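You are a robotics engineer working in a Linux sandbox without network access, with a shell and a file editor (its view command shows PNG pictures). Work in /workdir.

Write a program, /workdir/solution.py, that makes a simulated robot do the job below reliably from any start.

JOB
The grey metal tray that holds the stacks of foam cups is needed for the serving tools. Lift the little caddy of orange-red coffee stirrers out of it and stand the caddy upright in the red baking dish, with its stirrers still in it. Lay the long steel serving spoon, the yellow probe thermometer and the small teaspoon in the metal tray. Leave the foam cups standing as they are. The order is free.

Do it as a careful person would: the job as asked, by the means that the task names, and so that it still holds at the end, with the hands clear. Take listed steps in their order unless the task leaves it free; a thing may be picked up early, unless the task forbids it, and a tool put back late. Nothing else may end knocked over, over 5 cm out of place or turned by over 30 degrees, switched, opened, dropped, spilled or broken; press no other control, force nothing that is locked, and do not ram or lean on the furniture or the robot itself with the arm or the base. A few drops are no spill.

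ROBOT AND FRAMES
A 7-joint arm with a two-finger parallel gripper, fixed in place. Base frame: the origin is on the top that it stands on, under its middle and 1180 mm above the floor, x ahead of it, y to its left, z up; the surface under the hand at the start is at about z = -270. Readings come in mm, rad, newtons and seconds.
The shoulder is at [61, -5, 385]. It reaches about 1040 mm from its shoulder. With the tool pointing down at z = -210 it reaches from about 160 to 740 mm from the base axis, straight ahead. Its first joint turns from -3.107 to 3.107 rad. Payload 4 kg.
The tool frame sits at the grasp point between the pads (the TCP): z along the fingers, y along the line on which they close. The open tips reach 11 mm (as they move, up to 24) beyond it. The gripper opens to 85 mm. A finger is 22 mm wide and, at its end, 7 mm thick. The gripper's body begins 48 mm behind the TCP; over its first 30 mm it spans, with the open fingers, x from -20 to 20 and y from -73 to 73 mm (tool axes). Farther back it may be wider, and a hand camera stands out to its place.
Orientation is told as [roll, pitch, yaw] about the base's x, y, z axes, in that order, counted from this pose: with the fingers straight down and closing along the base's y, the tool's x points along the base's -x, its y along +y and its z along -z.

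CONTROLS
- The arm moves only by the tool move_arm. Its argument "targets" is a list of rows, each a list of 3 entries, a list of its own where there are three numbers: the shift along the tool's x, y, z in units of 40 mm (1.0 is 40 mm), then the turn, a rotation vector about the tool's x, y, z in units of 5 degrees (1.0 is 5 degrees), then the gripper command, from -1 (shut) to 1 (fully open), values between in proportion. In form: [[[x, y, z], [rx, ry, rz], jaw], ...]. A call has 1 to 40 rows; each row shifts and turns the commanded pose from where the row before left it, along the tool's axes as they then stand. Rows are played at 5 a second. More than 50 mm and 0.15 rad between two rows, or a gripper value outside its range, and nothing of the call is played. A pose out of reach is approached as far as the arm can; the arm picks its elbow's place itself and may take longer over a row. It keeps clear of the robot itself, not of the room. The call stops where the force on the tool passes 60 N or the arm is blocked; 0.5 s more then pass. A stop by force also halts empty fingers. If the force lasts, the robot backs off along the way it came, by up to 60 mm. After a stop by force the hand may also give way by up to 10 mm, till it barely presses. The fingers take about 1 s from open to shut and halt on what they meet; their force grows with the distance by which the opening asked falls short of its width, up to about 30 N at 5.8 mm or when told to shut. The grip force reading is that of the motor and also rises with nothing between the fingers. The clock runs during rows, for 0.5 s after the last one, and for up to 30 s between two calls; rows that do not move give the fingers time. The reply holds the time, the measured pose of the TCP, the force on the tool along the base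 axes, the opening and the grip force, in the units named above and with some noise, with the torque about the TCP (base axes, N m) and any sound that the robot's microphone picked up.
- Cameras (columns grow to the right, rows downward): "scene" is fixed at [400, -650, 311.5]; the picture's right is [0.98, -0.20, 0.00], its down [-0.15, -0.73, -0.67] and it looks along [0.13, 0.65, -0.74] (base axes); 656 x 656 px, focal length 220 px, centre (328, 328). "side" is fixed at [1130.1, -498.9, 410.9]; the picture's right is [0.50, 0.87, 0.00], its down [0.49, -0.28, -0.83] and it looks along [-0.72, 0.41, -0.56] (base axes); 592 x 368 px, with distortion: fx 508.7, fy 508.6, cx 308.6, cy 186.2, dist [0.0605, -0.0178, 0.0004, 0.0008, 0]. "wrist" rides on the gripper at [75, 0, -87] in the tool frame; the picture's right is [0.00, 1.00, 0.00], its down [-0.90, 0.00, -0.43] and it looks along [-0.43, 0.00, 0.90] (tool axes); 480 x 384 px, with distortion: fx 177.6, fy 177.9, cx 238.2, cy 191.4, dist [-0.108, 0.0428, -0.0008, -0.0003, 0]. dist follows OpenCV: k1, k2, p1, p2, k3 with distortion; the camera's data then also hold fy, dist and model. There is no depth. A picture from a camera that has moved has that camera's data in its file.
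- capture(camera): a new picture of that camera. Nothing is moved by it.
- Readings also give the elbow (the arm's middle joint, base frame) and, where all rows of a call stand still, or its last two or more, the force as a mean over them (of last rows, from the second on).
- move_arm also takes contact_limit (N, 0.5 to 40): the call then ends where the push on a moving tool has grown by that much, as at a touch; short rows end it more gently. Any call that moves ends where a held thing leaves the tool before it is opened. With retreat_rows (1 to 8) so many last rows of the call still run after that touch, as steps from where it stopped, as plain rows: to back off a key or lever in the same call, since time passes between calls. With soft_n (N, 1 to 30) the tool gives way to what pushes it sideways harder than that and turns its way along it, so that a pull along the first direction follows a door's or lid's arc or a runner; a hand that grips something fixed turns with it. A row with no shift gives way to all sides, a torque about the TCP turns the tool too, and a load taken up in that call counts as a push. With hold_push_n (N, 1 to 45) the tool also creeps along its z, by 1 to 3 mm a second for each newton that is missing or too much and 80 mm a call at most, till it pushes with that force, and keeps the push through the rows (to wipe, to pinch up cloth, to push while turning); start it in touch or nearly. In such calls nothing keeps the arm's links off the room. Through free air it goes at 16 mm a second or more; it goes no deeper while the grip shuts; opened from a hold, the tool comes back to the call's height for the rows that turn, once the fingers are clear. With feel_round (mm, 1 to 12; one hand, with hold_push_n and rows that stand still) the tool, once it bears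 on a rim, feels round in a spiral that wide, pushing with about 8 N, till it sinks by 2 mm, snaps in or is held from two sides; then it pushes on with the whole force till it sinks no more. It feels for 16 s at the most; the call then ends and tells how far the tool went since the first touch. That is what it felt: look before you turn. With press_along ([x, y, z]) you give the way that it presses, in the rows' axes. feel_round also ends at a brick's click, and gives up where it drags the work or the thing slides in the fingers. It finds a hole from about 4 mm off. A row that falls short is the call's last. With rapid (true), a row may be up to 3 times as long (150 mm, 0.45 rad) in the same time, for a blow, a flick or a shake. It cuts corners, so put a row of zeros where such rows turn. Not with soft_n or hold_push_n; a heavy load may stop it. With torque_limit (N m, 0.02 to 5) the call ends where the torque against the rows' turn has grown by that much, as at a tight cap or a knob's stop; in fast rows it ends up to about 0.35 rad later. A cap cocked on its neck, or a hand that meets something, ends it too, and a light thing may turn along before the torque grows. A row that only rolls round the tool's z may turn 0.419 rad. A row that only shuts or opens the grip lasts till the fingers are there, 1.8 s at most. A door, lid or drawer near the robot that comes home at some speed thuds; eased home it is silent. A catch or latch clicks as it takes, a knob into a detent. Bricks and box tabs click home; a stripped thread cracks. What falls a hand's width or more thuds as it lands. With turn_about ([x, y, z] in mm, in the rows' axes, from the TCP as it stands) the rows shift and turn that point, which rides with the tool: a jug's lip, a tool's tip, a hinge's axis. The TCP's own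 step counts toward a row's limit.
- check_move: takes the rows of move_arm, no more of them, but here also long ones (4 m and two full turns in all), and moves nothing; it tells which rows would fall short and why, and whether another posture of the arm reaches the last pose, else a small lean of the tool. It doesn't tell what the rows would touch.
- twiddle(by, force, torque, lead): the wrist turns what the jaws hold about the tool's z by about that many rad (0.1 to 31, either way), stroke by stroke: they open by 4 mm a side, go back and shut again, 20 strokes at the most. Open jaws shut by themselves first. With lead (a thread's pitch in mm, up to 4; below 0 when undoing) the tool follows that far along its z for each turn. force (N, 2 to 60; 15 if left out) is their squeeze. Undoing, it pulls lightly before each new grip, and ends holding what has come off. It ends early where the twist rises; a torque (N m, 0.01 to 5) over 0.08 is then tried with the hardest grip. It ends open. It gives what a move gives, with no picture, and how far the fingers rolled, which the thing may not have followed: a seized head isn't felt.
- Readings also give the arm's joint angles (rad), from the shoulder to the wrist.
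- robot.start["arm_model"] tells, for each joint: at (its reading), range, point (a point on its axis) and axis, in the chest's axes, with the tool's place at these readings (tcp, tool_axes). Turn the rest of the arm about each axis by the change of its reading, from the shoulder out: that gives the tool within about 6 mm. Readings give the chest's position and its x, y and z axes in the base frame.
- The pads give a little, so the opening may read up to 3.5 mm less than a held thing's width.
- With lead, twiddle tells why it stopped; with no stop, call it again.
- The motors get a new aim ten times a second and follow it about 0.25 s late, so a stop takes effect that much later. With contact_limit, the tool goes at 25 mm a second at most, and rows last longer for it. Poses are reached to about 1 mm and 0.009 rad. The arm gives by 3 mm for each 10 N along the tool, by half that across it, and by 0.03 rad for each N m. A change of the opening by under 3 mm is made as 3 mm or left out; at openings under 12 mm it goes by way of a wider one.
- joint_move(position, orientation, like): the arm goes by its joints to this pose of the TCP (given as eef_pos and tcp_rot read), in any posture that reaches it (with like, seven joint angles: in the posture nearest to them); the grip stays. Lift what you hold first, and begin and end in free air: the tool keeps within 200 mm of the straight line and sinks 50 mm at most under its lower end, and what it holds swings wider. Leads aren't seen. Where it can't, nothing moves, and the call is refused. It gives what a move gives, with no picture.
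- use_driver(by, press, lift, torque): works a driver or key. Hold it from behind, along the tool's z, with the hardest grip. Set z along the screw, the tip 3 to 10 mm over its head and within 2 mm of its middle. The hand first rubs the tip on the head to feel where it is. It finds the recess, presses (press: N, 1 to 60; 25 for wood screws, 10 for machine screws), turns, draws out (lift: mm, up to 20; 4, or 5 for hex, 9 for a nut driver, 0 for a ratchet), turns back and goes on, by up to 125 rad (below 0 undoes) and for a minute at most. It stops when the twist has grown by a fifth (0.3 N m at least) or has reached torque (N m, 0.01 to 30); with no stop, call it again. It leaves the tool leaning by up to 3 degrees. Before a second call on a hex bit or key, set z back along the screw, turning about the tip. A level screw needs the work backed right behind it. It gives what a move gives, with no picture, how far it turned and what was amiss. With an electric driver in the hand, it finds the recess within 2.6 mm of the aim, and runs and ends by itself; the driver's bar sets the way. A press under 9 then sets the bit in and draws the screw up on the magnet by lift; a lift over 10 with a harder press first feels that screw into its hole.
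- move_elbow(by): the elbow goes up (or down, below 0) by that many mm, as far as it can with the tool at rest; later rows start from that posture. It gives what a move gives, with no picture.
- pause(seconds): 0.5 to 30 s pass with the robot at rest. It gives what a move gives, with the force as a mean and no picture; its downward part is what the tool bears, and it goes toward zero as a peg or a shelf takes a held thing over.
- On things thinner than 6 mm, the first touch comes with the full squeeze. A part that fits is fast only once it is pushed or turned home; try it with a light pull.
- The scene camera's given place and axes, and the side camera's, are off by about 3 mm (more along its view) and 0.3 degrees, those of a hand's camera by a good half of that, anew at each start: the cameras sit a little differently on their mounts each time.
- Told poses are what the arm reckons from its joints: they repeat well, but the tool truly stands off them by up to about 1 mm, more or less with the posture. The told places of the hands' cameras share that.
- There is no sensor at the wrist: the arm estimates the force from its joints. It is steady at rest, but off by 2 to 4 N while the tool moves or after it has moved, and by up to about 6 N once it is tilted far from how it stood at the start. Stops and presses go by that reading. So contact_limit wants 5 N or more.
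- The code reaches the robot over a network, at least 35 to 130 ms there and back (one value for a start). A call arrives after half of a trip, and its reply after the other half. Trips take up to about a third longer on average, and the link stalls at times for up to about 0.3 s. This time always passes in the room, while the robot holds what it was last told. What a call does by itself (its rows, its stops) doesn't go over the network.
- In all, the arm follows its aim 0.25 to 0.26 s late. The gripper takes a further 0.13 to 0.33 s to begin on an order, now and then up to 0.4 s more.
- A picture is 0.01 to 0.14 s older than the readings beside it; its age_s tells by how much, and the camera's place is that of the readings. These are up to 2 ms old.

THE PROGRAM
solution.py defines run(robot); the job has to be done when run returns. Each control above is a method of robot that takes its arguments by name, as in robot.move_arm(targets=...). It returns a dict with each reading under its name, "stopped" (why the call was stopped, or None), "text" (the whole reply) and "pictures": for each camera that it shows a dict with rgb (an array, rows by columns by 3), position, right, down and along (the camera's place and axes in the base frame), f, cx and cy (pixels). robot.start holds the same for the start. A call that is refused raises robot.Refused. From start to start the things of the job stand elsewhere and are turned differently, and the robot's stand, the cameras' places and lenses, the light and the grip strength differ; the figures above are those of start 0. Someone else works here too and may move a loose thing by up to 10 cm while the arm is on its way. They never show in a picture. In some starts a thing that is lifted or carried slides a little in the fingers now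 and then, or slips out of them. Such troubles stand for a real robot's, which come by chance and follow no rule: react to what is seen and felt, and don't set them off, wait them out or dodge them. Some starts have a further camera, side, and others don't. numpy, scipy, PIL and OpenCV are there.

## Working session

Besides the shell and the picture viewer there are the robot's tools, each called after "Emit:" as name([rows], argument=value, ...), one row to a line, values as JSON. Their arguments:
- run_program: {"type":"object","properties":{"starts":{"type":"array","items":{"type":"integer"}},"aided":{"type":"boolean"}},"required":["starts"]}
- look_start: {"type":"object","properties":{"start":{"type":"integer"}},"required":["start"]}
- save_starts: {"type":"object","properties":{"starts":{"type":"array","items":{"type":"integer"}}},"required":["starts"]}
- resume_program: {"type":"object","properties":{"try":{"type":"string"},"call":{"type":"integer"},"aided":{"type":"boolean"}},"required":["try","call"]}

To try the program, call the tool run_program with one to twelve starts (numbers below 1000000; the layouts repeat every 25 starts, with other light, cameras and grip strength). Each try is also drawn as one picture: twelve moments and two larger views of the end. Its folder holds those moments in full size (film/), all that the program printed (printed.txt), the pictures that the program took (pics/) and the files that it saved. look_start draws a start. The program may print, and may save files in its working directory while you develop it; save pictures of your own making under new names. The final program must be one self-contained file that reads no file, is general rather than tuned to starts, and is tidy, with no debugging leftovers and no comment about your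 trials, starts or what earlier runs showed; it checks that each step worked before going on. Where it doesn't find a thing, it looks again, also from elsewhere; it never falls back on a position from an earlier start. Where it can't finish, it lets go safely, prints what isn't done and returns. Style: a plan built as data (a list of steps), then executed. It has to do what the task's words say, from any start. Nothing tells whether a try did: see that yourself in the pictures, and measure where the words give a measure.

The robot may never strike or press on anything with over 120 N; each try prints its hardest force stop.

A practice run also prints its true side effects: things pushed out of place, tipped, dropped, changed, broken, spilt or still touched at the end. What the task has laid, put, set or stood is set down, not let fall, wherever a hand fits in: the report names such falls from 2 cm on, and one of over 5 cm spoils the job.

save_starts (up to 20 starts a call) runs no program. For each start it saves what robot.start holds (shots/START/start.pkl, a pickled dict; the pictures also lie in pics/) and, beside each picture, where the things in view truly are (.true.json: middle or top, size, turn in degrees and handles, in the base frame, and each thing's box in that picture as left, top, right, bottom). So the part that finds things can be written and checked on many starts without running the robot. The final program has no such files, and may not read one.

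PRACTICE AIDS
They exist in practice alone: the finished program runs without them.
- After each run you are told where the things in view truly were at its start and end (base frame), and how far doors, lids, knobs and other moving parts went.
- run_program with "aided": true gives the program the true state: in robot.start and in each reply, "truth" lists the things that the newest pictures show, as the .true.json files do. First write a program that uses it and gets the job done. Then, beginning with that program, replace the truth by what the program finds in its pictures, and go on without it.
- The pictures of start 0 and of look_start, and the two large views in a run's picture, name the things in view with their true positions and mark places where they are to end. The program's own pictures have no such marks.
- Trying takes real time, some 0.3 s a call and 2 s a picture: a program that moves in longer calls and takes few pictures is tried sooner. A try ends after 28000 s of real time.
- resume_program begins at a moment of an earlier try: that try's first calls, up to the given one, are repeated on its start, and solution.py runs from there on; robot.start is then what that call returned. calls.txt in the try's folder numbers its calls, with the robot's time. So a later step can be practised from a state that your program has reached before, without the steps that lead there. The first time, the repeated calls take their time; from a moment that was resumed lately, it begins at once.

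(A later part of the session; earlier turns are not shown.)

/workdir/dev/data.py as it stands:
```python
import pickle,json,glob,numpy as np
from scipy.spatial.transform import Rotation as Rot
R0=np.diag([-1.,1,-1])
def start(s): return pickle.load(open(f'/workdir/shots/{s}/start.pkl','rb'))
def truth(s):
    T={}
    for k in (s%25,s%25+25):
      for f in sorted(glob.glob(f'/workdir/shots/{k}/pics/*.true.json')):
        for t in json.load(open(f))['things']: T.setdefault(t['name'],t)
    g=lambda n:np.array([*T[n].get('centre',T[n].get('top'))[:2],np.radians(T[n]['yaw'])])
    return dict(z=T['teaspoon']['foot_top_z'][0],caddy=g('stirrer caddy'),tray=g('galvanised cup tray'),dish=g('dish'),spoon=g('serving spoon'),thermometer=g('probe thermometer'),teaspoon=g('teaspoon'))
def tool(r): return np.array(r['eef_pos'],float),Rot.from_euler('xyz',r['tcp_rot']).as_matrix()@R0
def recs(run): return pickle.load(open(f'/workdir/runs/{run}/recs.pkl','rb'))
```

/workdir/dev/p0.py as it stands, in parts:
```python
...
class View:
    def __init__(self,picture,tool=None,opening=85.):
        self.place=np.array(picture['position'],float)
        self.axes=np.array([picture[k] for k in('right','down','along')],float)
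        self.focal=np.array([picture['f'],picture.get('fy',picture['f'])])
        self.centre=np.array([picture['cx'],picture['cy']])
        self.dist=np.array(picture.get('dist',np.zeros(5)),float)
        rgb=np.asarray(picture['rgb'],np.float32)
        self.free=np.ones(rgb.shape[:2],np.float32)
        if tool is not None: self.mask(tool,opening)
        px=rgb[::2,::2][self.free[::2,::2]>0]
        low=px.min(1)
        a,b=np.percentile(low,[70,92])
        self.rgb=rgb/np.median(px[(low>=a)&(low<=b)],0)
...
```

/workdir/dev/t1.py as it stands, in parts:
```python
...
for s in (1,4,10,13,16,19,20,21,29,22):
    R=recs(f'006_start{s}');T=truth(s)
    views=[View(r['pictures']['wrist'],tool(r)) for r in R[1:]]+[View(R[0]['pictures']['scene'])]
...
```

```bash
cd /workdir && cat > dev/a_geom.py <<'E'
"""Move the stirrer caddy from the cup tray into the baking dish and lay three utensils in the tray.

Lengths are in mm and angles in rad. A place is (x, y, yaw) on the counter, in the base frame.
A pose is (x, y, z, heading, lean, roll) of the TCP: heading is the way that the hand's camera side
faces, lean tips the fingers toward that side, and roll tips them along the line on which they close.
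"""
import itertools
from dataclasses import dataclass
from functools import lru_cache

import cv2
import numpy as np
from scipy.spatial.transform import Rotation

UP = np.array([0., 0., 1., 0., 0., 0.])


class Trouble(Exception):
    """A step did not go as planned."""


# ---------------------------------------------------------------- geometry

def wrap(angle):
    return (angle + np.pi) % (2 * np.pi) - np.pi


def ramp(value, low, high):
    return np.clip((value - low) / (high - low), 0, 1)


def unit(angle):
    return np.stack([np.cos(angle), np.sin(angle)], -1)


def combos(*ranges):
    return np.array(list(itertools.product(*ranges)), float)


def turned(xy, angle):
    c, s = np.cos(angle), np.sin(angle)
    return np.stack([c * xy[..., 0] - s * xy[..., 1], s * xy[..., 0] + c * xy[..., 1]], -1)


def placed(place, points, level=0.):
    """Rows (x, y, z, ...) given in a thing's frame, as they lie with the thing at one or many places."""
    place = np.asarray(place, float)[..., None, :]
    out = np.array(np.broadcast_to(points, place.shape[:-2] + points.shape))
    out[..., :2] = turned(points[:, :2], place[..., 2]) + place[..., :2]
    out[..., 2] += level
    return out


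def compose(place, inner):
    """The place of something that stands at `inner` in the frame of `place`."""
    place, inner = np.asarray(place, float), np.asarray(inner, float)
    xy = place[..., :2] + turned(inner[..., :2], place[..., 2])
    return np.concatenate([xy, place[..., 2:] + inner[..., 2:]], -1)


def relative(place, xy):
    return turned(xy - place[:2], -place[2])


def tool_axes(pose):
    return Rotation.from_euler("ZYX", pose[..., 3:] * [1, -1, 1]).as_matrix() * [1, -1, -1]


def beads(start, end, radius):
    """Balls (x, y, z, radius) that fill a rod."""
    count = int(np.ceil(np.linalg.norm(np.subtract(end, start)) / (1.2 * radius))) + 1
    return np.column_stack([np.linspace(start, end, count), np.full(count, float(radius))])


def block(x, y, half_x, half_y, top, bottom=-50., corner=0., margin=3., yaw=0.):
    """An upright obstacle with rounded corners, and the margin to keep from it."""
    return np.array([[x, y, yaw, half_x, half_y, corner, bottom, top, margin]], float)


def walls(half_x, half_y, thick, top):
    return np.vstack([block(s * (half_x - thick / 2), 0, thick / 2, half_y, top, margin=1) for s in (-1, 1)]
                     + [block(0, s * (half_y - thick / 2), half_x, thick / 2, top, margin=1) for s in (-1, 1)])


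def blocks_at(place, blocks):
    return np.column_stack([compose(place, blocks[:, :3]), blocks[:, 3:]])


def gap(balls, blocks, level):
    """The least room, beyond the margins, between each set of balls and the blocks."""
    x, y, z, radius = np.moveaxis(balls.astype(np.float32), -1, 0)
    least = np.full(x.shape, 1e4, np.float32)
    for bx, by, yaw, half_x, half_y, corner, bottom, top, margin in blocks.astype(np.float32):
        c, s = np.cos(yaw), np.sin(yaw)
        u = np.abs(c * (x - bx) + s * (y - by)) - (half_x - corner)
        v = np.abs(c * (y - by) - s * (x - bx)) - (half_y - corner)
        flat = np.hypot(np.maximum(u, 0), np.maximum(v, 0)) + np.minimum(np.maximum(u, v), 0) - corner
        high = np.maximum(z - np.float32(level + top), np.float32(level + bottom) - z)
        room = np.hypot(np.maximum(flat, 0), np.maximum(high, 0)) + np.minimum(np.maximum(flat, high), 0)
        least = np.minimum(least, room - margin)
    return (least - radius).min(-1)


# ---------------------------------------------------------------- the hand

FULL_OPEN = 85.
CAMERA_AT = np.array([75., 0., -87.])


def tip_reach(opening):
    """How far the fingertips reach beyond the TCP; they swing forward as they shut."""
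    return np.sqrt(57.15 ** 2 - (opening / 2 - 5) ** 2) - 32.3


@lru_cache(maxsize=None)
def hand_balls(opening):
    tip, half = tip_reach(opening), opening / 2
    parts = [beads((0, -12, -76), (0, 12, -76), 31), beads((0, 0, -110), (0, 0, -310), 42),
             beads((45, 0, -110), (76, 0, -99), 29), beads((60, -24, -149), (60, 24, -149), 27),
             beads((-38, 0, -95), (-38, 0, -112), 26)]
    for side in (-1, 1):
        knuckle = (0, side * (half + 18), tip - 54)
        parts += [beads((x, side * (half + 3.5), tip - 4), (x, side * (half + 5), tip - 36), 5) for x in (-6.5, 6.5)]
        parts += [beads((0, side * (half + 9), tip - 42), knuckle, 13), beads(knuckle, (0, side * 54, -84), 18),
                  beads((0, side * (half + 3), tip - 54), (0, side * 20, -72), 18)]
    return np.vstack(parts)


def carried(poses, balls):
    """Balls given in the tool's frame, as they lie at each of the poses."""
    centres = poses[:, None, :3] + balls[:, :3] @ tool_axes(poses).transpose(0, 2, 1)
    return np.concatenate([centres, np.broadcast_to(balls[:, 3:], centres.shape[:2] + (1,))], -1)


E
cat > dev/b_things.py <<'E'
# ---------------------------------------------------------------- the things

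def outline(points, depth=99., side=0, hole=False, closed=True, spacing=6.):
    """Probes (x, y, z, outward x, outward y, depth, side) along a counter-clockwise line.

    depth is how far the thing's colour goes on inside the line. With side 1 a probe counts only where
    the wall under it faces the camera, with -1 only where it does not.
    """
    points = np.column_stack([points, np.broadcast_to(depth, len(points))]).astype(float)
    if closed:
        points = np.vstack([points, points[:1]])
    run = np.r_[0, np.cumsum(np.linalg.norm(np.diff(points[:, :2], axis=0), axis=1))]
    knots = np.linspace(0, run[-1], max(2, round(run[-1] / spacing)) + 1)
    line = np.column_stack([np.interp(knots, run, column) for column in points.T])
    middle, step = (line[1:] + line[:-1]) / 2, np.diff(line[:, :2], axis=0)
    outward = step[:, ::-1] * [1, -1] / np.linalg.norm(step, axis=1)[:, None] * (-1 if hole else 1)
    return np.column_stack([middle[:, :3], outward, middle[:, 3], np.full(len(middle), side)])


def rounded(half_x, half_y, corner, z, x=0., y=0.):
    quarters = [(1, 1), (-1, 1), (-1, -1), (1, -1)]
    ring = np.vstack([np.multiply(sign, (half_x - corner, half_y - corner))
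                      + corner * unit((k + np.linspace(0, 1, 5)) * np.pi / 2) for k, sign in enumerate(quarters)])
    return np.column_stack([ring + (x, y), np.full(len(ring), z)])


def spoon_outline(profile, spacing):
    """The outline of a spoon from rows of (x, half width, height)."""
    profile = np.array(profile, float)
    ring = np.vstack([profile * [1, -1, 1], profile[::-1]])
    return outline(ring, depth=np.abs(ring[:, 1]), spacing=spacing)


@dataclass(frozen=True)
class Grip:
    """Where a thing may be taken, in its own frame."""
    at: tuple          # choices of the spot along its x, the best first
    across: float      # the heading of the hand; half a turn more will also do
    width: float
    opening: float
    tips: float        # height of the fingertips over the thing's foot; 0 means feeling for the counter
    lean: float
    roll: float


@dataclass(frozen=True, eq=False)
class Thing:
    name: str
    marks: dict        # probes for each shade that shows the thing
    blur: float        # how coarsely it may be looked for
    sure: float        # the least score of a true sighting
    blocks: np.ndarray
    balls: np.ndarray = None
    grips: tuple = ()
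    floor: tuple = None  # of a container: half length, half width and height

    @property
    def radius(self):
        return max(np.hypot(probes[:, 0], probes[:, 1]).max() for probes in self.marks.values())


CUP_STACKS = [(-84, -145, 357), (1, -135, 291), (86, -135, 209)]

TRAY = Thing(
    "metal tray",
    {"grey": np.vstack([outline(rounded(135, 210, 14, 28), side=-1, spacing=14),
                        outline(rounded(124, 199, 12, 0), side=1, spacing=14)]
                       + [outline(rounded(39, 39, 39, 6, x, y), hole=True, spacing=14) for x, y, _ in CUP_STACKS])},
    blur=12, sure=0.2, floor=(120, 195, 3),
    blocks=np.vstack([walls(135, 210, 12, 30), block(0, 220, 52, 12, 51), block(0, -220, 52, 12, 51)]
                     + [block(x, y, 40, 40, top, corner=40, margin=10) for x, y, top in CUP_STACKS]))

DISH = Thing(
    "baking dish",
    {"red": np.vstack([outline(rounded(125, 85, 30, 58), side=-1, spacing=10),
                       outline(rounded(114, 74, 24, 0), side=1, spacing=10)])},
    blur=12, sure=0.4, floor=(100, 62, 5),
    blocks=np.vstack([walls(125, 85, 14, 58), block(137, 0, 13, 33, 56, 42), block(-137, 0, 13, 33, 56, 42)]))

CADDY = Thing(
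    "stirrer caddy",
    {"red": outline([(-29, -14, 46), (-29, -31, 72), (29, -31, 72), (29, -14, 46)], closed=False, spacing=4),
     "steel": np.vstack([outline([(33, -16, 45), (33, 16, 45), (-33, 16, 45), (-33, -16, 45)], depth=1.2,
                                 closed=False, hole=True, spacing=4),
                         outline([(35, -18, 45), (35, 18, 45), (-35, 18, 45), (-35, -18, 45)], depth=1.2,
                                 closed=False, side=-1, spacing=4)])},
    blur=5, sure=0.25, blocks=block(0, -7, 35, 25, 78),
    balls=np.vstack([beads((-26, y, z), (26, y, z), 11) for y, z in [(-9, 11), (9, 11), (9, 36), (-9, 36), (-24, 62)]]),
    grips=(Grip((0,), np.pi / 2, 70, FULL_OPEN, 20, 0.62, 0), Grip((0,), 0, 36, 80, 16, 0.62, 0)))

SERVING_SPOON = Thing(
    "serving spoon",
    {"busy": spoon_outline([(-134, 4, 3), (-128, 8, 3), (-80, 7.5, 5), (0, 5.5, 14), (50, 5, 20), (58, 14, 20),
                            (70, 24, 20), (88, 28.5, 19), (106, 26, 18), (122, 17, 17), (134, 3, 16)], 6)},
    blur=7, sure=0.3, blocks=np.vstack([block(-41, 0, 93, 8, 21), block(93, 0, 41, 29, 22, corner=24)]),
    balls=np.vstack([beads((-127, 0, 7), (50, 0, 14), 8), beads((64, 0, 12), (123, 0, 12), 12)]
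                    + [beads((78, y, 12), (106, y, 12), 12) for y in (-16, 16)]),
    grips=(Grip((15, -10, -35), 0, 11, 38, 0, 0.9, 0.26),))

THERMOMETER = Thing(
    "probe thermometer",
    {"yellow": np.vstack([outline(rounded(50, 19, 6, 19, 60), depth=5, side=-1, spacing=5),
                          outline(rounded(50, 19, 6, 1, 60), depth=5, side=1, spacing=5),
                          outline(rounded(22.5, 10, 1, 20, 50.5), depth=4, hole=True, spacing=5),
                          outline(rounded(8, 8, 8, 26, 90), depth=4, hole=True, spacing=3)])},
    blur=6, sure=0.3, blocks=np.vstack([block(60, 0, 50, 19, 32), block(-50, 0, 60, 2, 12)]),
    balls=np.vstack([beads((-106, 0, 10), (10, 0, 10), 5), beads((90, 0, 24), (90, 0, 24), 9)]
                    + [beads((19, y, 10), (101, y, 10), 10) for y in (-10, 10)]),
    grips=(Grip((48, 30), 0, 38, 62, 2.5, 0.9, 0.2),))

TEASPOON = Thing(
    "teaspoon",
    {"busy": spoon_outline([(-70, 2.5, 2), (-66, 4.5, 2), (-40, 4.2, 3), (0, 3.2, 9), (21, 2.8, 13), (26, 7, 13),
                            (33, 12.5, 13), (44, 14.5, 12), (55, 13, 11), (64, 8, 11), (70, 2, 10)], 3.5)},
    blur=5, sure=0.3, blocks=np.vstack([block(-24, 0, 46, 5, 14), block(46, 0, 24, 15, 14, corner=12)]),
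    balls=np.vstack([beads((-66, 0, 5), (22, 0, 9), 5), beads((36, 0, 12), (58, 0, 12), 13)]),
    grips=(Grip((0, -12), 0, 6.4, 30, 0, 0.9, 0.22),))

UTENSILS = (SERVING_SPOON, THERMOMETER, TEASPOON)

COUNTER_DEPTH = 572.   # from the foot of the bar's wall to the front edge
STRIP_HEIGHT = 160.    # of the wooden strip on that wall
TILE = 108.
BAR = np.vstack([block(-187, 0, 200, 4000, 272, margin=6), block(-210, 0, 200, 4000, 500, margin=6)])
STAND = np.vstack([block(4, 0, 116, 178, 105, 45), block(0, 0, 100, 100, 50, corner=100),
                   block(-60, 135, 35, 35, 1200, corner=35), block(60, 0, 50, 50, 330, corner=50)])


E
cat > dev/c_vision.py <<'E'
# ---------------------------------------------------------------- pictures

class View:
    """A picture, balanced to the white of the tiles, with its camera."""

    def __init__(self, picture, hiding=None):
        self.place = np.array(picture["position"], float)
        self.axes = np.array([picture[key] for key in ("right", "down", "along")], float)
        self.lens = np.array([[picture["f"], 0, picture["cx"]], [0, picture.get("fy", picture["f"]), picture["cy"]],
                              [0, 0, 1]], float)
        self.dist = np.array(picture.get("dist", np.zeros(5)), float)
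        rgb = np.asarray(picture["rgb"], np.float32)
        self.free = np.ones(rgb.shape[:2], np.float32) if hiding is None else self.not_hidden(rgb.shape, hiding)
        pixels = rgb[self.free > 0]
        whiteness = pixels.min(1)
        low, high = np.percentile(whiteness, [70, 92])
        self.rgb = rgb / np.maximum(np.median(pixels[(whiteness >= low) & (whiteness <= high)], 0), 1)

    def not_hidden(self, shape, balls):
        pixels = np.stack(np.meshgrid(np.arange(1., shape[1], 3), np.arange(1., shape[0], 3)), -1)
        flat = cv2.undistortPoints(pixels.reshape(-1, 1, 2), self.lens, self.dist).reshape(-1, 2)
        rays = np.column_stack([flat, np.ones(len(flat))])
        rays /= np.linalg.norm(rays, axis=1)[:, None]
        centres = (balls[:, :3] - self.place) @ self.axes.T
        tangent = (centres ** 2).sum(1) - (balls[:, 3] + 2) ** 2
        apart = tangent > 30 ** 2
        hidden = (rays @ centres[apart].T > np.sqrt(tangent[apart])).any(1).reshape(pixels.shape[:2])
        return 1 - cv2.resize(hidden.astype(np.float32), shape[1::-1], interpolation=cv2.INTER_NEAREST)

    def sample(self, points):
        """The colours seen at a 2-D array of points, and which of the points are in view."""
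        seen = ((points - self.place) @ self.axes.T).astype(np.float32)
        depth = np.maximum(seen[..., 2], 1e-3)
        x, y = np.clip(seen[..., 0] / depth, -3, 3), np.clip(seen[..., 1] / depth, -3, 3)
        r2 = x * x + y * y
        k1, k2, p1, p2, k3 = self.dist
        scale = 1 + r2 * (k1 + r2 * (k2 + r2 * k3))
        u = (x * scale + 2 * p1 * x * y + p2 * (r2 + 2 * x * x)) * self.lens[0, 0] + self.lens[0, 2]
        v = (y * scale + p1 * (r2 + 2 * y * y) + 2 * p2 * x * y) * self.lens[1, 1] + self.lens[1, 2]
        u, v = np.where((r2 < 4.6) & (depth > 1), u, -9).astype(np.float32), v.astype(np.float32)
        return (cv2.remap(self.rgb, u, v, cv2.INTER_LINEAR, borderMode=cv2.BORDER_REPLICATE),
                cv2.remap(self.free, u, v, cv2.INTER_LINEAR) > 0.99)

    def grain(self, point):
        """The size of a pixel on a level surface at this point."""
        way = self.place - point
        return np.linalg.norm(way) / self.lens[0, 0] * np.sqrt(np.linalg.norm(way) / max(way[2], 1))


class Patch:
    """A level rectangle onto which pictures are laid, as if seen from straight above."""

    def __init__(self, place, half, cell, z):
        self.place, self.cell, self.z = np.array(place, float), cell, z
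        self.middle = np.round(np.broadcast_to(half, 2) / cell).astype(int)
        spots = np.stack(np.meshgrid(*[np.arange(-n, n + 1) * cell for n in self.middle]), -1)
        self.points = np.dstack([turned(spots, place[2]) + place[:2], np.full(spots.shape[:2], z)])

    def cells(self, points, eye=None):
        """Where points fall on the patch, seen from above or from an eye."""
        xy = points[..., :2]
        if eye is not None:
            xy = eye[:2] + (xy - eye[:2]) * ((eye[2] - self.z) / np.maximum(eye[2] - points[..., 2:3], 5))
        return (relative(self.place, xy) / self.cell + self.middle).astype(np.float32)

    def covered(self, blocks, level, eye=None):
        """The cells that the blocks cover or hide from the eye."""
        mask = np.zeros(self.points.shape[:2], np.uint8)
        for x, y, yaw, half_x, half_y, corner, bottom, top, _ in blocks:
            ring = np.vstack([rounded(half_x, half_y, corner, z) for z in (max(bottom, 0), top)])
            corners = np.clip(self.cells(placed((x, y, yaw), ring, level), eye), -3e4, 3e4)
            cv2.fillConvexPoly(mask, cv2.convexHull(corners.astype(np.int32)), 1)
        return mask > 0


def shade(kind, rgb):
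    """How well colours fit a kind of surface, from 0 to 1."""
    red, green, blue = np.moveaxis(rgb, -1, 0)
    bright = rgb.max(-1) + 0.04
    if kind == "red":
        return ramp((red - green - np.abs(green - blue)) / bright, 0.2, 0.42)
    if kind == "yellow":
        return ramp((green - blue - np.abs(red - green)) / bright, 0.15, 0.38)
    if kind == "brown":
        return ramp((red - blue) / bright, 0.2, 0.38) * ramp((green - blue) / bright, 0.04, 0.1)
    if kind == "grey":
        return ramp(bright, 0.98, 0.55) * ramp((bright - rgb.min(-1)) / bright, 0.5, 0.3)
    return ramp(rgb.min(-1), 0.25, 0.95)


def merged(layers):
    """The weighted mean of (values, weights) layers, and the sum of the weights."""
    weight = sum(weights for _, weights in layers)
    return sum(values * weights for values, weights in layers) / (weight + 1e-6), weight


def overlaid(views, patch, kind):
    samples = [view.sample(patch.points) for view in views]
    return [(shade(kind, rgb), seen.astype(np.float32)) for rgb, seen in samples]


def agreement(layers):
    """How much of each cell's value the layers have in common."""
    total = sum(values * seen for values, seen in layers)
    return total * total - sum((values * seen) ** 2 for values, seen in layers)


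class Scene:
    """What is known of the counter and the things on it."""

    def __init__(self):
        self.level = None       # height of the counter
        self.counter = None     # its frame: at the foot of the wall, with x toward the front edge
        self.joints = None      # where the joints of the tiles lie along that frame's x and y
        self.places = {}
        self.feet = {}          # height over the counter of things that stand in a container
        self.clutter = np.zeros((0, 9))

    def obstacles(self, *without):
        stand = STAND + [0, 0, 0, 0, 0, 0, -self.level, -self.level, 0]
        things = [blocks_at(place, thing.blocks) for thing, place in self.places.items() if thing not in without]
        return np.vstack([blocks_at(self.counter, BAR), stand, self.clutter] + things)

    def on_counter(self, xy, inset=0.):
        across = relative(self.counter, xy)[..., 0]
        return (across > inset) & (across < COUNTER_DEPTH - inset)

    def find_level(self, views, around):
        """The counter's height, from the height at which the views agree on the red dish."""
        best = (0., None)
        for z in around[2] - np.arange(200., 950., 15.):
            patch = Patch((*around[:2], 0), 900, 12, z)
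            common = cv2.blur(agreement(overlaid(views, patch, "red")), (15, 15))
            if common.max() > best[0]:
                best = (common.max(), patch.points.reshape(-1, 3)[common.argmax()])
        if best[1] is None:
            return False
        self.level = best[1][2] - 35
        place, score = self.find(DISH, views, best[1][:2], 80)
        place, score, rise = self.fit(DISH, views, place, with_height=True)
        self.level += rise
        self.places[DISH] = place
        return score > DISH.sure

    def find_counter(self, views):
        """The counter's frame, from its front edge over the brown floor and the strip on its wall."""
        centre = self.places[DISH][:2]
        top, strip = (Patch((*centre, 0), 800, 5, self.level + z) for z in (0, STRIP_HEIGHT))
        spots = (top.points[..., :2] - centre).reshape(-1, 2)
        maps = [merged(overlaid(views, patch, "brown")) for patch in (top, strip)]
        depth = round(COUNTER_DEPTH / 2)

        def best_offset(yaw):
            bins = np.round(spots @ unit(yaw) / 2).astype(int) + 600
            floor, wood = (np.r_[0, np.cumsum(np.bincount(bins, (values * np.minimum(seen, 1)).ravel(), 1200))]
                           for values, seen in maps)
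            wall = np.arange(600 - depth, 600)

            def band(sums, start, end):
                return (sums[wall + end] - sums[wall + start]) / (end - start)

            score = (band(floor, depth, depth + 8) - band(floor, depth - 8, depth) + band(floor, depth, depth + 40)
                     - band(floor, 20, depth) + band(wood, 0, 10) - (band(wood, -25, -10) + band(wood, 20, 35)) / 2)
            return score.max(), yaw, (wall[score.argmax()] - 600.5) * 2

        _, yaw, _ = max(best_offset(yaw) for yaw in np.radians(np.arange(0, 360, 2)))
        score, yaw, offset = max(best_offset(yaw + turn) for turn in np.radians(np.arange(-2, 2.1, 0.2)))
        self.counter = np.r_[unit(yaw) * (offset + centre @ unit(yaw)), wrap(yaw)]
        return score

    def layers(self, thing, views, patch):
        """For each view of the patch: the view, the thing's shades, and the weight of each cell."""
        out = []
        for view in views:
            rgb, seen = view.sample(patch.points)
            if self.counter is not None:
                seen &= self.on_counter(patch.points[..., :2], -8)
                tall = self.obstacles(thing)
                seen &= ~patch.covered(tall[tall[:, 7] > 100], self.level, view.place)
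            if seen.any():
                way = view.place - patch.points
                weight = seen * (300 ** 2 * way[..., 2] / np.linalg.norm(way, axis=-1) ** 3).astype(np.float32)
                out.append((view, {kind: shade(kind, rgb) for kind in thing.marks}, weight))
        return out

    def find(self, thing, views, around, half):
        """The best place for a thing within a square, and its score."""
        cell = thing.blur / 2.5
        height = np.mean([probes[:, 2].mean() for probes in thing.marks.values()])
        patch = Patch((*around, 0 if self.counter is None else self.counter[2]), np.add(half, thing.radius), cell,
                      self.level + height)
        layers = self.layers(thing, views, patch)
        if not layers:
            return np.r_[around, 0], 0.
        maps = {kind: merged([(shades[kind], weight) for _, shades, weight in layers])[0] for kind in thing.marks}
        size = int(thing.radius / cell) + 6
        peaks = []
        for yaw in np.linspace(-np.pi, np.pi, int(np.clip(8 * thing.radius / thing.blur, 48, 120)), endpoint=False):
            match = 0
            for kind, probes in thing.marks.items():
                stencil = np.zeros((2 * size + 1, 2 * size + 1), np.float32)
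                for points, sign in zip(probe_pairs(probes, thing.blur), (1, -1)):
                    column, row = np.round(turned(points[:, :2], yaw) / cell + size).astype(int).T
                    np.add.at(stencil, (row, column), sign)
                match = match + cv2.filter2D(maps[kind].astype(np.float32), -1, cv2.GaussianBlur(stencil, (0, 0), 1))
            for _ in range(2):
                _, score, _, (column, row) = cv2.minMaxLoc(match)
                peaks.append((score, np.r_[patch.points[row, column, :2], patch.place[2] + yaw]))
                cv2.circle(match, (column, row), size, 0, -1)
        guesses = []
        for _, place in sorted(peaks, key=lambda peak: -peak[0]):
            if all(np.hypot(*(place - other)[:2]) > 4 * thing.blur or abs(wrap(place[2] - other[2])) > 0.4
                   for other in guesses) and len(guesses) < 6:
                guesses.append(place)
        return max((self.fit(thing, views, place)[:2] for place in guesses), key=lambda found: found[1])

    def fit(self, thing, views, place, with_height=False):
        """Settle a thing's outline into the views: its place, its score, and how much higher it stands."""
        yaw = 0 if self.counter is None else self.counter[2]
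        patch = Patch((*place[:2], yaw), thing.radius + 60, thing.blur / 5, self.level + 10)
        layers = self.layers(thing, views, patch)
        state, score = np.r_[place, 0.], 0.
        moves = combos(*[(-1, 0, 1)] * 3, (-1, 0, 1) if with_height else (0,)) * [1, 1, 1 / thing.radius, 1]
        for reach, step in thing.blur * np.array([(1.5, 1), (1, 0.5), (0.6, 0.25), (0.6, 0.1)]):
            for _ in range(6):
                tries = state + moves * step
                scores = self.scores(thing, layers, patch, tries, reach)
                if scores.max() <= scores[len(moves) // 2]:
                    break
                state = tries[scores.argmax()]
            score = scores.max()
        return np.r_[state[:2], wrap(state[2])], float(score), state[3]

    def scores(self, thing, layers, patch, states, reach):
        """For states (x, y, yaw, rise): the mean contrast across the thing's outline."""
        total, count, most = np.zeros(len(states)), np.zeros(len(states)), 0.
        for kind, probes in thing.marks.items():
            pairs = [placed(states[:, :3], points, self.level + self.feet.get(thing, 0) + states[:, 3:])
                     for points in probe_pairs(probes, reach)]
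            outward = np.tile(turned(probes[:, 3:5], states[0, 2]), (2, 1))
            for view, shades, weights in layers:
                inner, outer = (patch.cells(points, view.place) for points in pairs)
                way = view.place - pairs[0][0]
                facing = np.sign((way[:, :2] * outward).sum(1) - 0.2 * way[:, 2])
                weight = np.minimum(*[cv2.remap(weights, at, None, cv2.INTER_NEAREST) for at in (inner, outer)])
                weight = weight * (facing * np.tile(probes[:, 6], 2) >= 0)
                contrast = np.subtract(*[cv2.remap(shades[kind], at, None, cv2.INTER_LINEAR) for at in (inner, outer)])
                total += (weight * contrast).sum(1)
                count += weight.sum(1)
                most = max(most, weight.max())
        needed = most * sum(len(probes) for probes in thing.marks.values())
        return total / np.maximum(count, max(needed, 1e-6))


def probe_pairs(probes, reach):
    """Points just inside and just outside an outline, at half of the reach and at all of it."""
    outward = np.column_stack([probes[:, 3:5], np.zeros(len(probes))])
    inner = [probes[:, :3] - outward * np.minimum(reach * part, probes[:, 5:6]) for part in (0.5, 1)]
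    outer = [probes[:, :3] + outward * reach * part for part in (0.5, 1)]
    return np.vstack(inner), np.vstack(outer)


E
cat > dev/build.sh <<'E'
#!/bin/sh
cd /workdir/dev; cat a_geom.py b_things.py c_vision.py $(ls d_plan.py e_robot.py f_job.py 2>/dev/null) > sol.py
E
chmod +x dev/build.sh; dev/build.sh
cat >> dev/data.py <<'E'
def pose_of(r):
    p,R=tool(r);h,l,ro=Rot.from_matrix(R*[1,-1,-1]).as_euler('ZYX');return np.r_[p,h,-l,ro]
def view_of(S,r,cam='wrist'):
    if cam!='wrist': return S.View(r['pictures'][cam])
    return S.View(r['pictures']['wrist'],S.carried(pose_of(r)[None],S.hand_balls(min(85.,round(r['opening']))))[0])
def err(p,t,half=False):
    d=np.array(p)-t;m=np.pi if half else 2*np.pi
    c,s=np.cos(t[2]),np.sin(t[2])
    return '(%5.1f %5.1f %6.1f)'%(c*d[0]+s*d[1],c*d[1]-s*d[0],np.degrees((d[2]+m/2)%m-m/2))
E
cat > dev/t2.py <<'E'
import sol as S;from data import *
import time
for s in (1,4,10,13,16,19,20,21,29,22):
    R=recs(f'006_start{s}');T=truth(s)
    views=[view_of(S,r) for r in R]+[view_of(S,R[0],'scene')]
    sc=S.Scene();t=time.time()
    ok=sc.find_level(views,np.array(R[1]['eef_pos']));t1=time.time()
    c=sc.find_counter(views);t2=time.time()
    mid=S.compose(sc.counter,(286,0,0))
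    p,q=sc.find(S.TRAY,views,mid[:2],(200,900));t3=time.time()
    q2=sc.fit(S.TRAY,views,p+[0,0,np.pi])[1]
    print(s,ok,'dz %.1f'%(sc.level-T['z']),err(sc.places[S.DISH],T['dish'],1),'ctr %.0f %.1f sc %.0f'%(sc.counter[:2]@S.unit(sc.counter[2]),np.degrees(sc.counter[2]),c),'tray',err(p,T['tray']),'%.2f flip %.2f'%(q,q2),'t %.1f %.1f %.1f'%(t1-t,t2-t1,t3-t2))
E
cd dev; python3 t2.py
```

```text
1 True dz -2.0 (  0.5  -0.2   -0.1) ctr -200 90.2 sc 158 tray (  0.9  41.2   -0.2) 0.28 flip 0.18 t 1.2 0.3 2.0
4 True dz -2.4 (  8.6   1.1    0.3) ctr -55 90.0 sc 164 tray ( 40.4  28.8  165.7) 0.12 flip 0.14 t 2.0 0.5 2.4
10 True dz -0.1 ( -0.1   0.5    0.2) ctr -199 135.0 sc 219 tray (-69.5 101.7  -91.0) 0.28 flip 0.16 t 2.0 0.4 2.2
13 False dz -327.8 ( 79.6 290.3   86.7) ctr 437 0.0 sc 166 tray (-216.2 -313.4   -2.0) 0.08 flip 0.09 t 2.0 0.5 2.1
16 True dz -0.2 ( -1.9   2.2    0.3) ctr 152 45.0 sc 277 tray (  2.8  59.9   -1.2) 0.18 flip 0.14 t 2.1 0.5 2.4
19 True dz -6.7 (  1.6  -0.7    0.6) ctr 159 0.0 sc 250 tray ( 71.3 -99.5   91.4) 0.24 flip 0.12 t 1.9 0.5 2.3
20 True dz -2.5 (  0.6  -2.0   -0.3) ctr 152 45.0 sc 292 tray (-69.2 110.8  -89.8) 0.25 flip 0.11 t 2.1 0.5 2.4
21 False dz -193.0 (-30.5 -32.3   89.7) ctr -179 135.0 sc 206 tray (  1.8 -69.1    0.0) 0.09 flip 0.06 t 2.0 0.5 2.4
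29 True dz -3.7 (  2.1   1.9    0.1) ctr -128 90.0 sc 158 tray ( 21.1 -10.8    0.5) 0.10 flip 0.12 t 2.1 0.4 1.7
22 True dz -11.3 ( -6.8  -0.6    0.2) ctr 166 0.0 sc 245 tray (-68.5  82.6  -90.2) 0.30 flip 0.18 t 2.1 0.5 2.4
```

```bash
cd /workdir; ls dev; cat dev/build.sh; cat dev/a_geom.py
```

```text
a_geom.py
b_things.py
base.py
build.sh
c_vision.py
cam.py
data.py
explore1.py
explore2.py
explore3.py
mont.py
objview.py
p0.py
sol.py
t1.py
t2.py
#!/bin/sh
cd /workdir/dev; cat a_geom.py b_things.py c_vision.py $(ls d_plan.py e_robot.py f_job.py 2>/dev/null) > sol.py
"""Move the stirrer caddy from the cup tray into the baking dish and lay three utensils in the tray.

Lengths are in mm and angles in rad. A place is (x, y, yaw) on the counter, in the base frame.
A pose is (x, y, z, heading, lean, roll) of the TCP: heading is the way that the hand's camera side
faces, lean tips the fingers toward that side, and roll tips them along the line on which they close.
"""
import itertools
from dataclasses import dataclass
from functools import lru_cache

import cv2
import numpy as np
from scipy.spatial.transform import Rotation

UP = np.array([0., 0., 1., 0., 0., 0.])


class Trouble(Exception):
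    """A step did not go as planned."""


# ---------------------------------------------------------------- geometry

def wrap(angle):
    return (angle + np.pi) % (2 * np.pi) - np.pi


def ramp(value, low, high):
    return np.clip((value - low) / (high - low), 0, 1)


def unit(angle):
    return np.stack([np.cos(angle), np.sin(angle)], -1)


def combos(*ranges):
    return np.array(list(itertools.product(*ranges)), float)


def turned(xy, angle):
    c, s = np.cos(angle), np.sin(angle)
    return np.stack([c * xy[..., 0] - s * xy[..., 1], s * xy[..., 0] + c * xy[..., 1]], -1)


def placed(place, points, level=0.):
    """Rows (x, y, z, ...) given in a thing's frame, as they lie with the thing at one or many places."""
    place = np.asarray(place, float)[..., None, :]
    out = np.array(np.broadcast_to(points, place.shape[:-2] + points.shape))
    out[..., :2] = turned(points[:, :2], place[..., 2]) + place[..., :2]
    out[..., 2] += level
    return out


def compose(place, inner):
    """The place of something that stands at `inner` in the frame of `place`."""
    place, inner = np.asarray(place, float), np.asarray(inner, float)
    xy = place[..., :2] + turned(inner[..., :2], place[..., 2])
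    return np.concatenate([xy, place[..., 2:] + inner[..., 2:]], -1)


def relative(place, xy):
    return turned(xy - place[:2], -place[2])


def tool_axes(pose):
    return Rotation.from_euler("ZYX", pose[..., 3:] * [1, -1, 1]).as_matrix() * [1, -1, -1]


def beads(start, end, radius):
    """Balls (x, y, z, radius) that fill a rod."""
    count = int(np.ceil(np.linalg.norm(np.subtract(end, start)) / (1.2 * radius))) + 1
    return np.column_stack([np.linspace(start, end, count), np.full(count, float(radius))])


def block(x, y, half_x, half_y, top, bottom=-50., corner=0., margin=3., yaw=0.):
    """An upright obstacle with rounded corners, and the margin to keep from it."""
    return np.array([[x, y, yaw, half_x, half_y, corner, bottom, top, margin]], float)


def walls(half_x, half_y, thick, top):
    return np.vstack([block(s * (half_x - thick / 2), 0, thick / 2, half_y, top, margin=1) for s in (-1, 1)]
                     + [block(0, s * (half_y - thick / 2), half_x, thick / 2, top, margin=1) for s in (-1, 1)])


def blocks_at(place, blocks):
    return np.column_stack([compose(place, blocks[:, :3]), blocks[:, 3:]])


def gap(balls, blocks, level):
    """The least room, beyond the margins, between each set of balls and the blocks."""
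    x, y, z, radius = np.moveaxis(balls.astype(np.float32), -1, 0)
    least = np.full(x.shape, 1e4, np.float32)
    for bx, by, yaw, half_x, half_y, corner, bottom, top, margin in blocks.astype(np.float32):
        c, s = np.cos(yaw), np.sin(yaw)
        u = np.abs(c * (x - bx) + s * (y - by)) - (half_x - corner)
        v = np.abs(c * (y - by) - s * (x - bx)) - (half_y - corner)
        flat = np.hypot(np.maximum(u, 0), np.maximum(v, 0)) + np.minimum(np.maximum(u, v), 0) - corner
        high = np.maximum(z - np.float32(level + top), np.float32(level + bottom) - z)
        room = np.hypot(np.maximum(flat, 0), np.maximum(high, 0)) + np.minimum(np.maximum(flat, high), 0)
        least = np.minimum(least, room - margin)
    return (least - radius).min(-1)


# ---------------------------------------------------------------- the hand

FULL_OPEN = 85.
CAMERA_AT = np.array([75., 0., -87.])


def tip_reach(opening):
    """How far the fingertips reach beyond the TCP; they swing forward as they shut."""
    return np.sqrt(57.15 ** 2 - (opening / 2 - 5) ** 2) - 32.3


@lru_cache(maxsize=None)
def hand_balls(opening):
    tip, half = tip_reach(opening), opening / 2
    parts = [beads((0, -12, -76), (0, 12, -76), 31), beads((0, 0, -110), (0, 0, -310), 42),
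             beads((45, 0, -110), (76, 0, -99), 29), beads((60, -24, -149), (60, 24, -149), 27),
             beads((-38, 0, -95), (-38, 0, -112), 26)]
    for side in (-1, 1):
        knuckle = (0, side * (half + 18), tip - 54)
        parts += [beads((x, side * (half + 3.5), tip - 4), (x, side * (half + 5), tip - 36), 5) for x in (-6.5, 6.5)]
        parts += [beads((0, side * (half + 9), tip - 42), knuckle, 13), beads(knuckle, (0, side * 54, -84), 18),
                  beads((0, side * (half + 3), tip - 54), (0, side * 20, -72), 18)]
    return np.vstack(parts)


def carried(poses, balls):
    """Balls given in the tool's frame, as they lie at each of the poses."""
    centres = poses[:, None, :3] + balls[:, :3] @ tool_axes(poses).transpose(0, 2, 1)
    return np.concatenate([centres, np.broadcast_to(balls[:, 3:], centres.shape[:2] + (1,))], -1)
```

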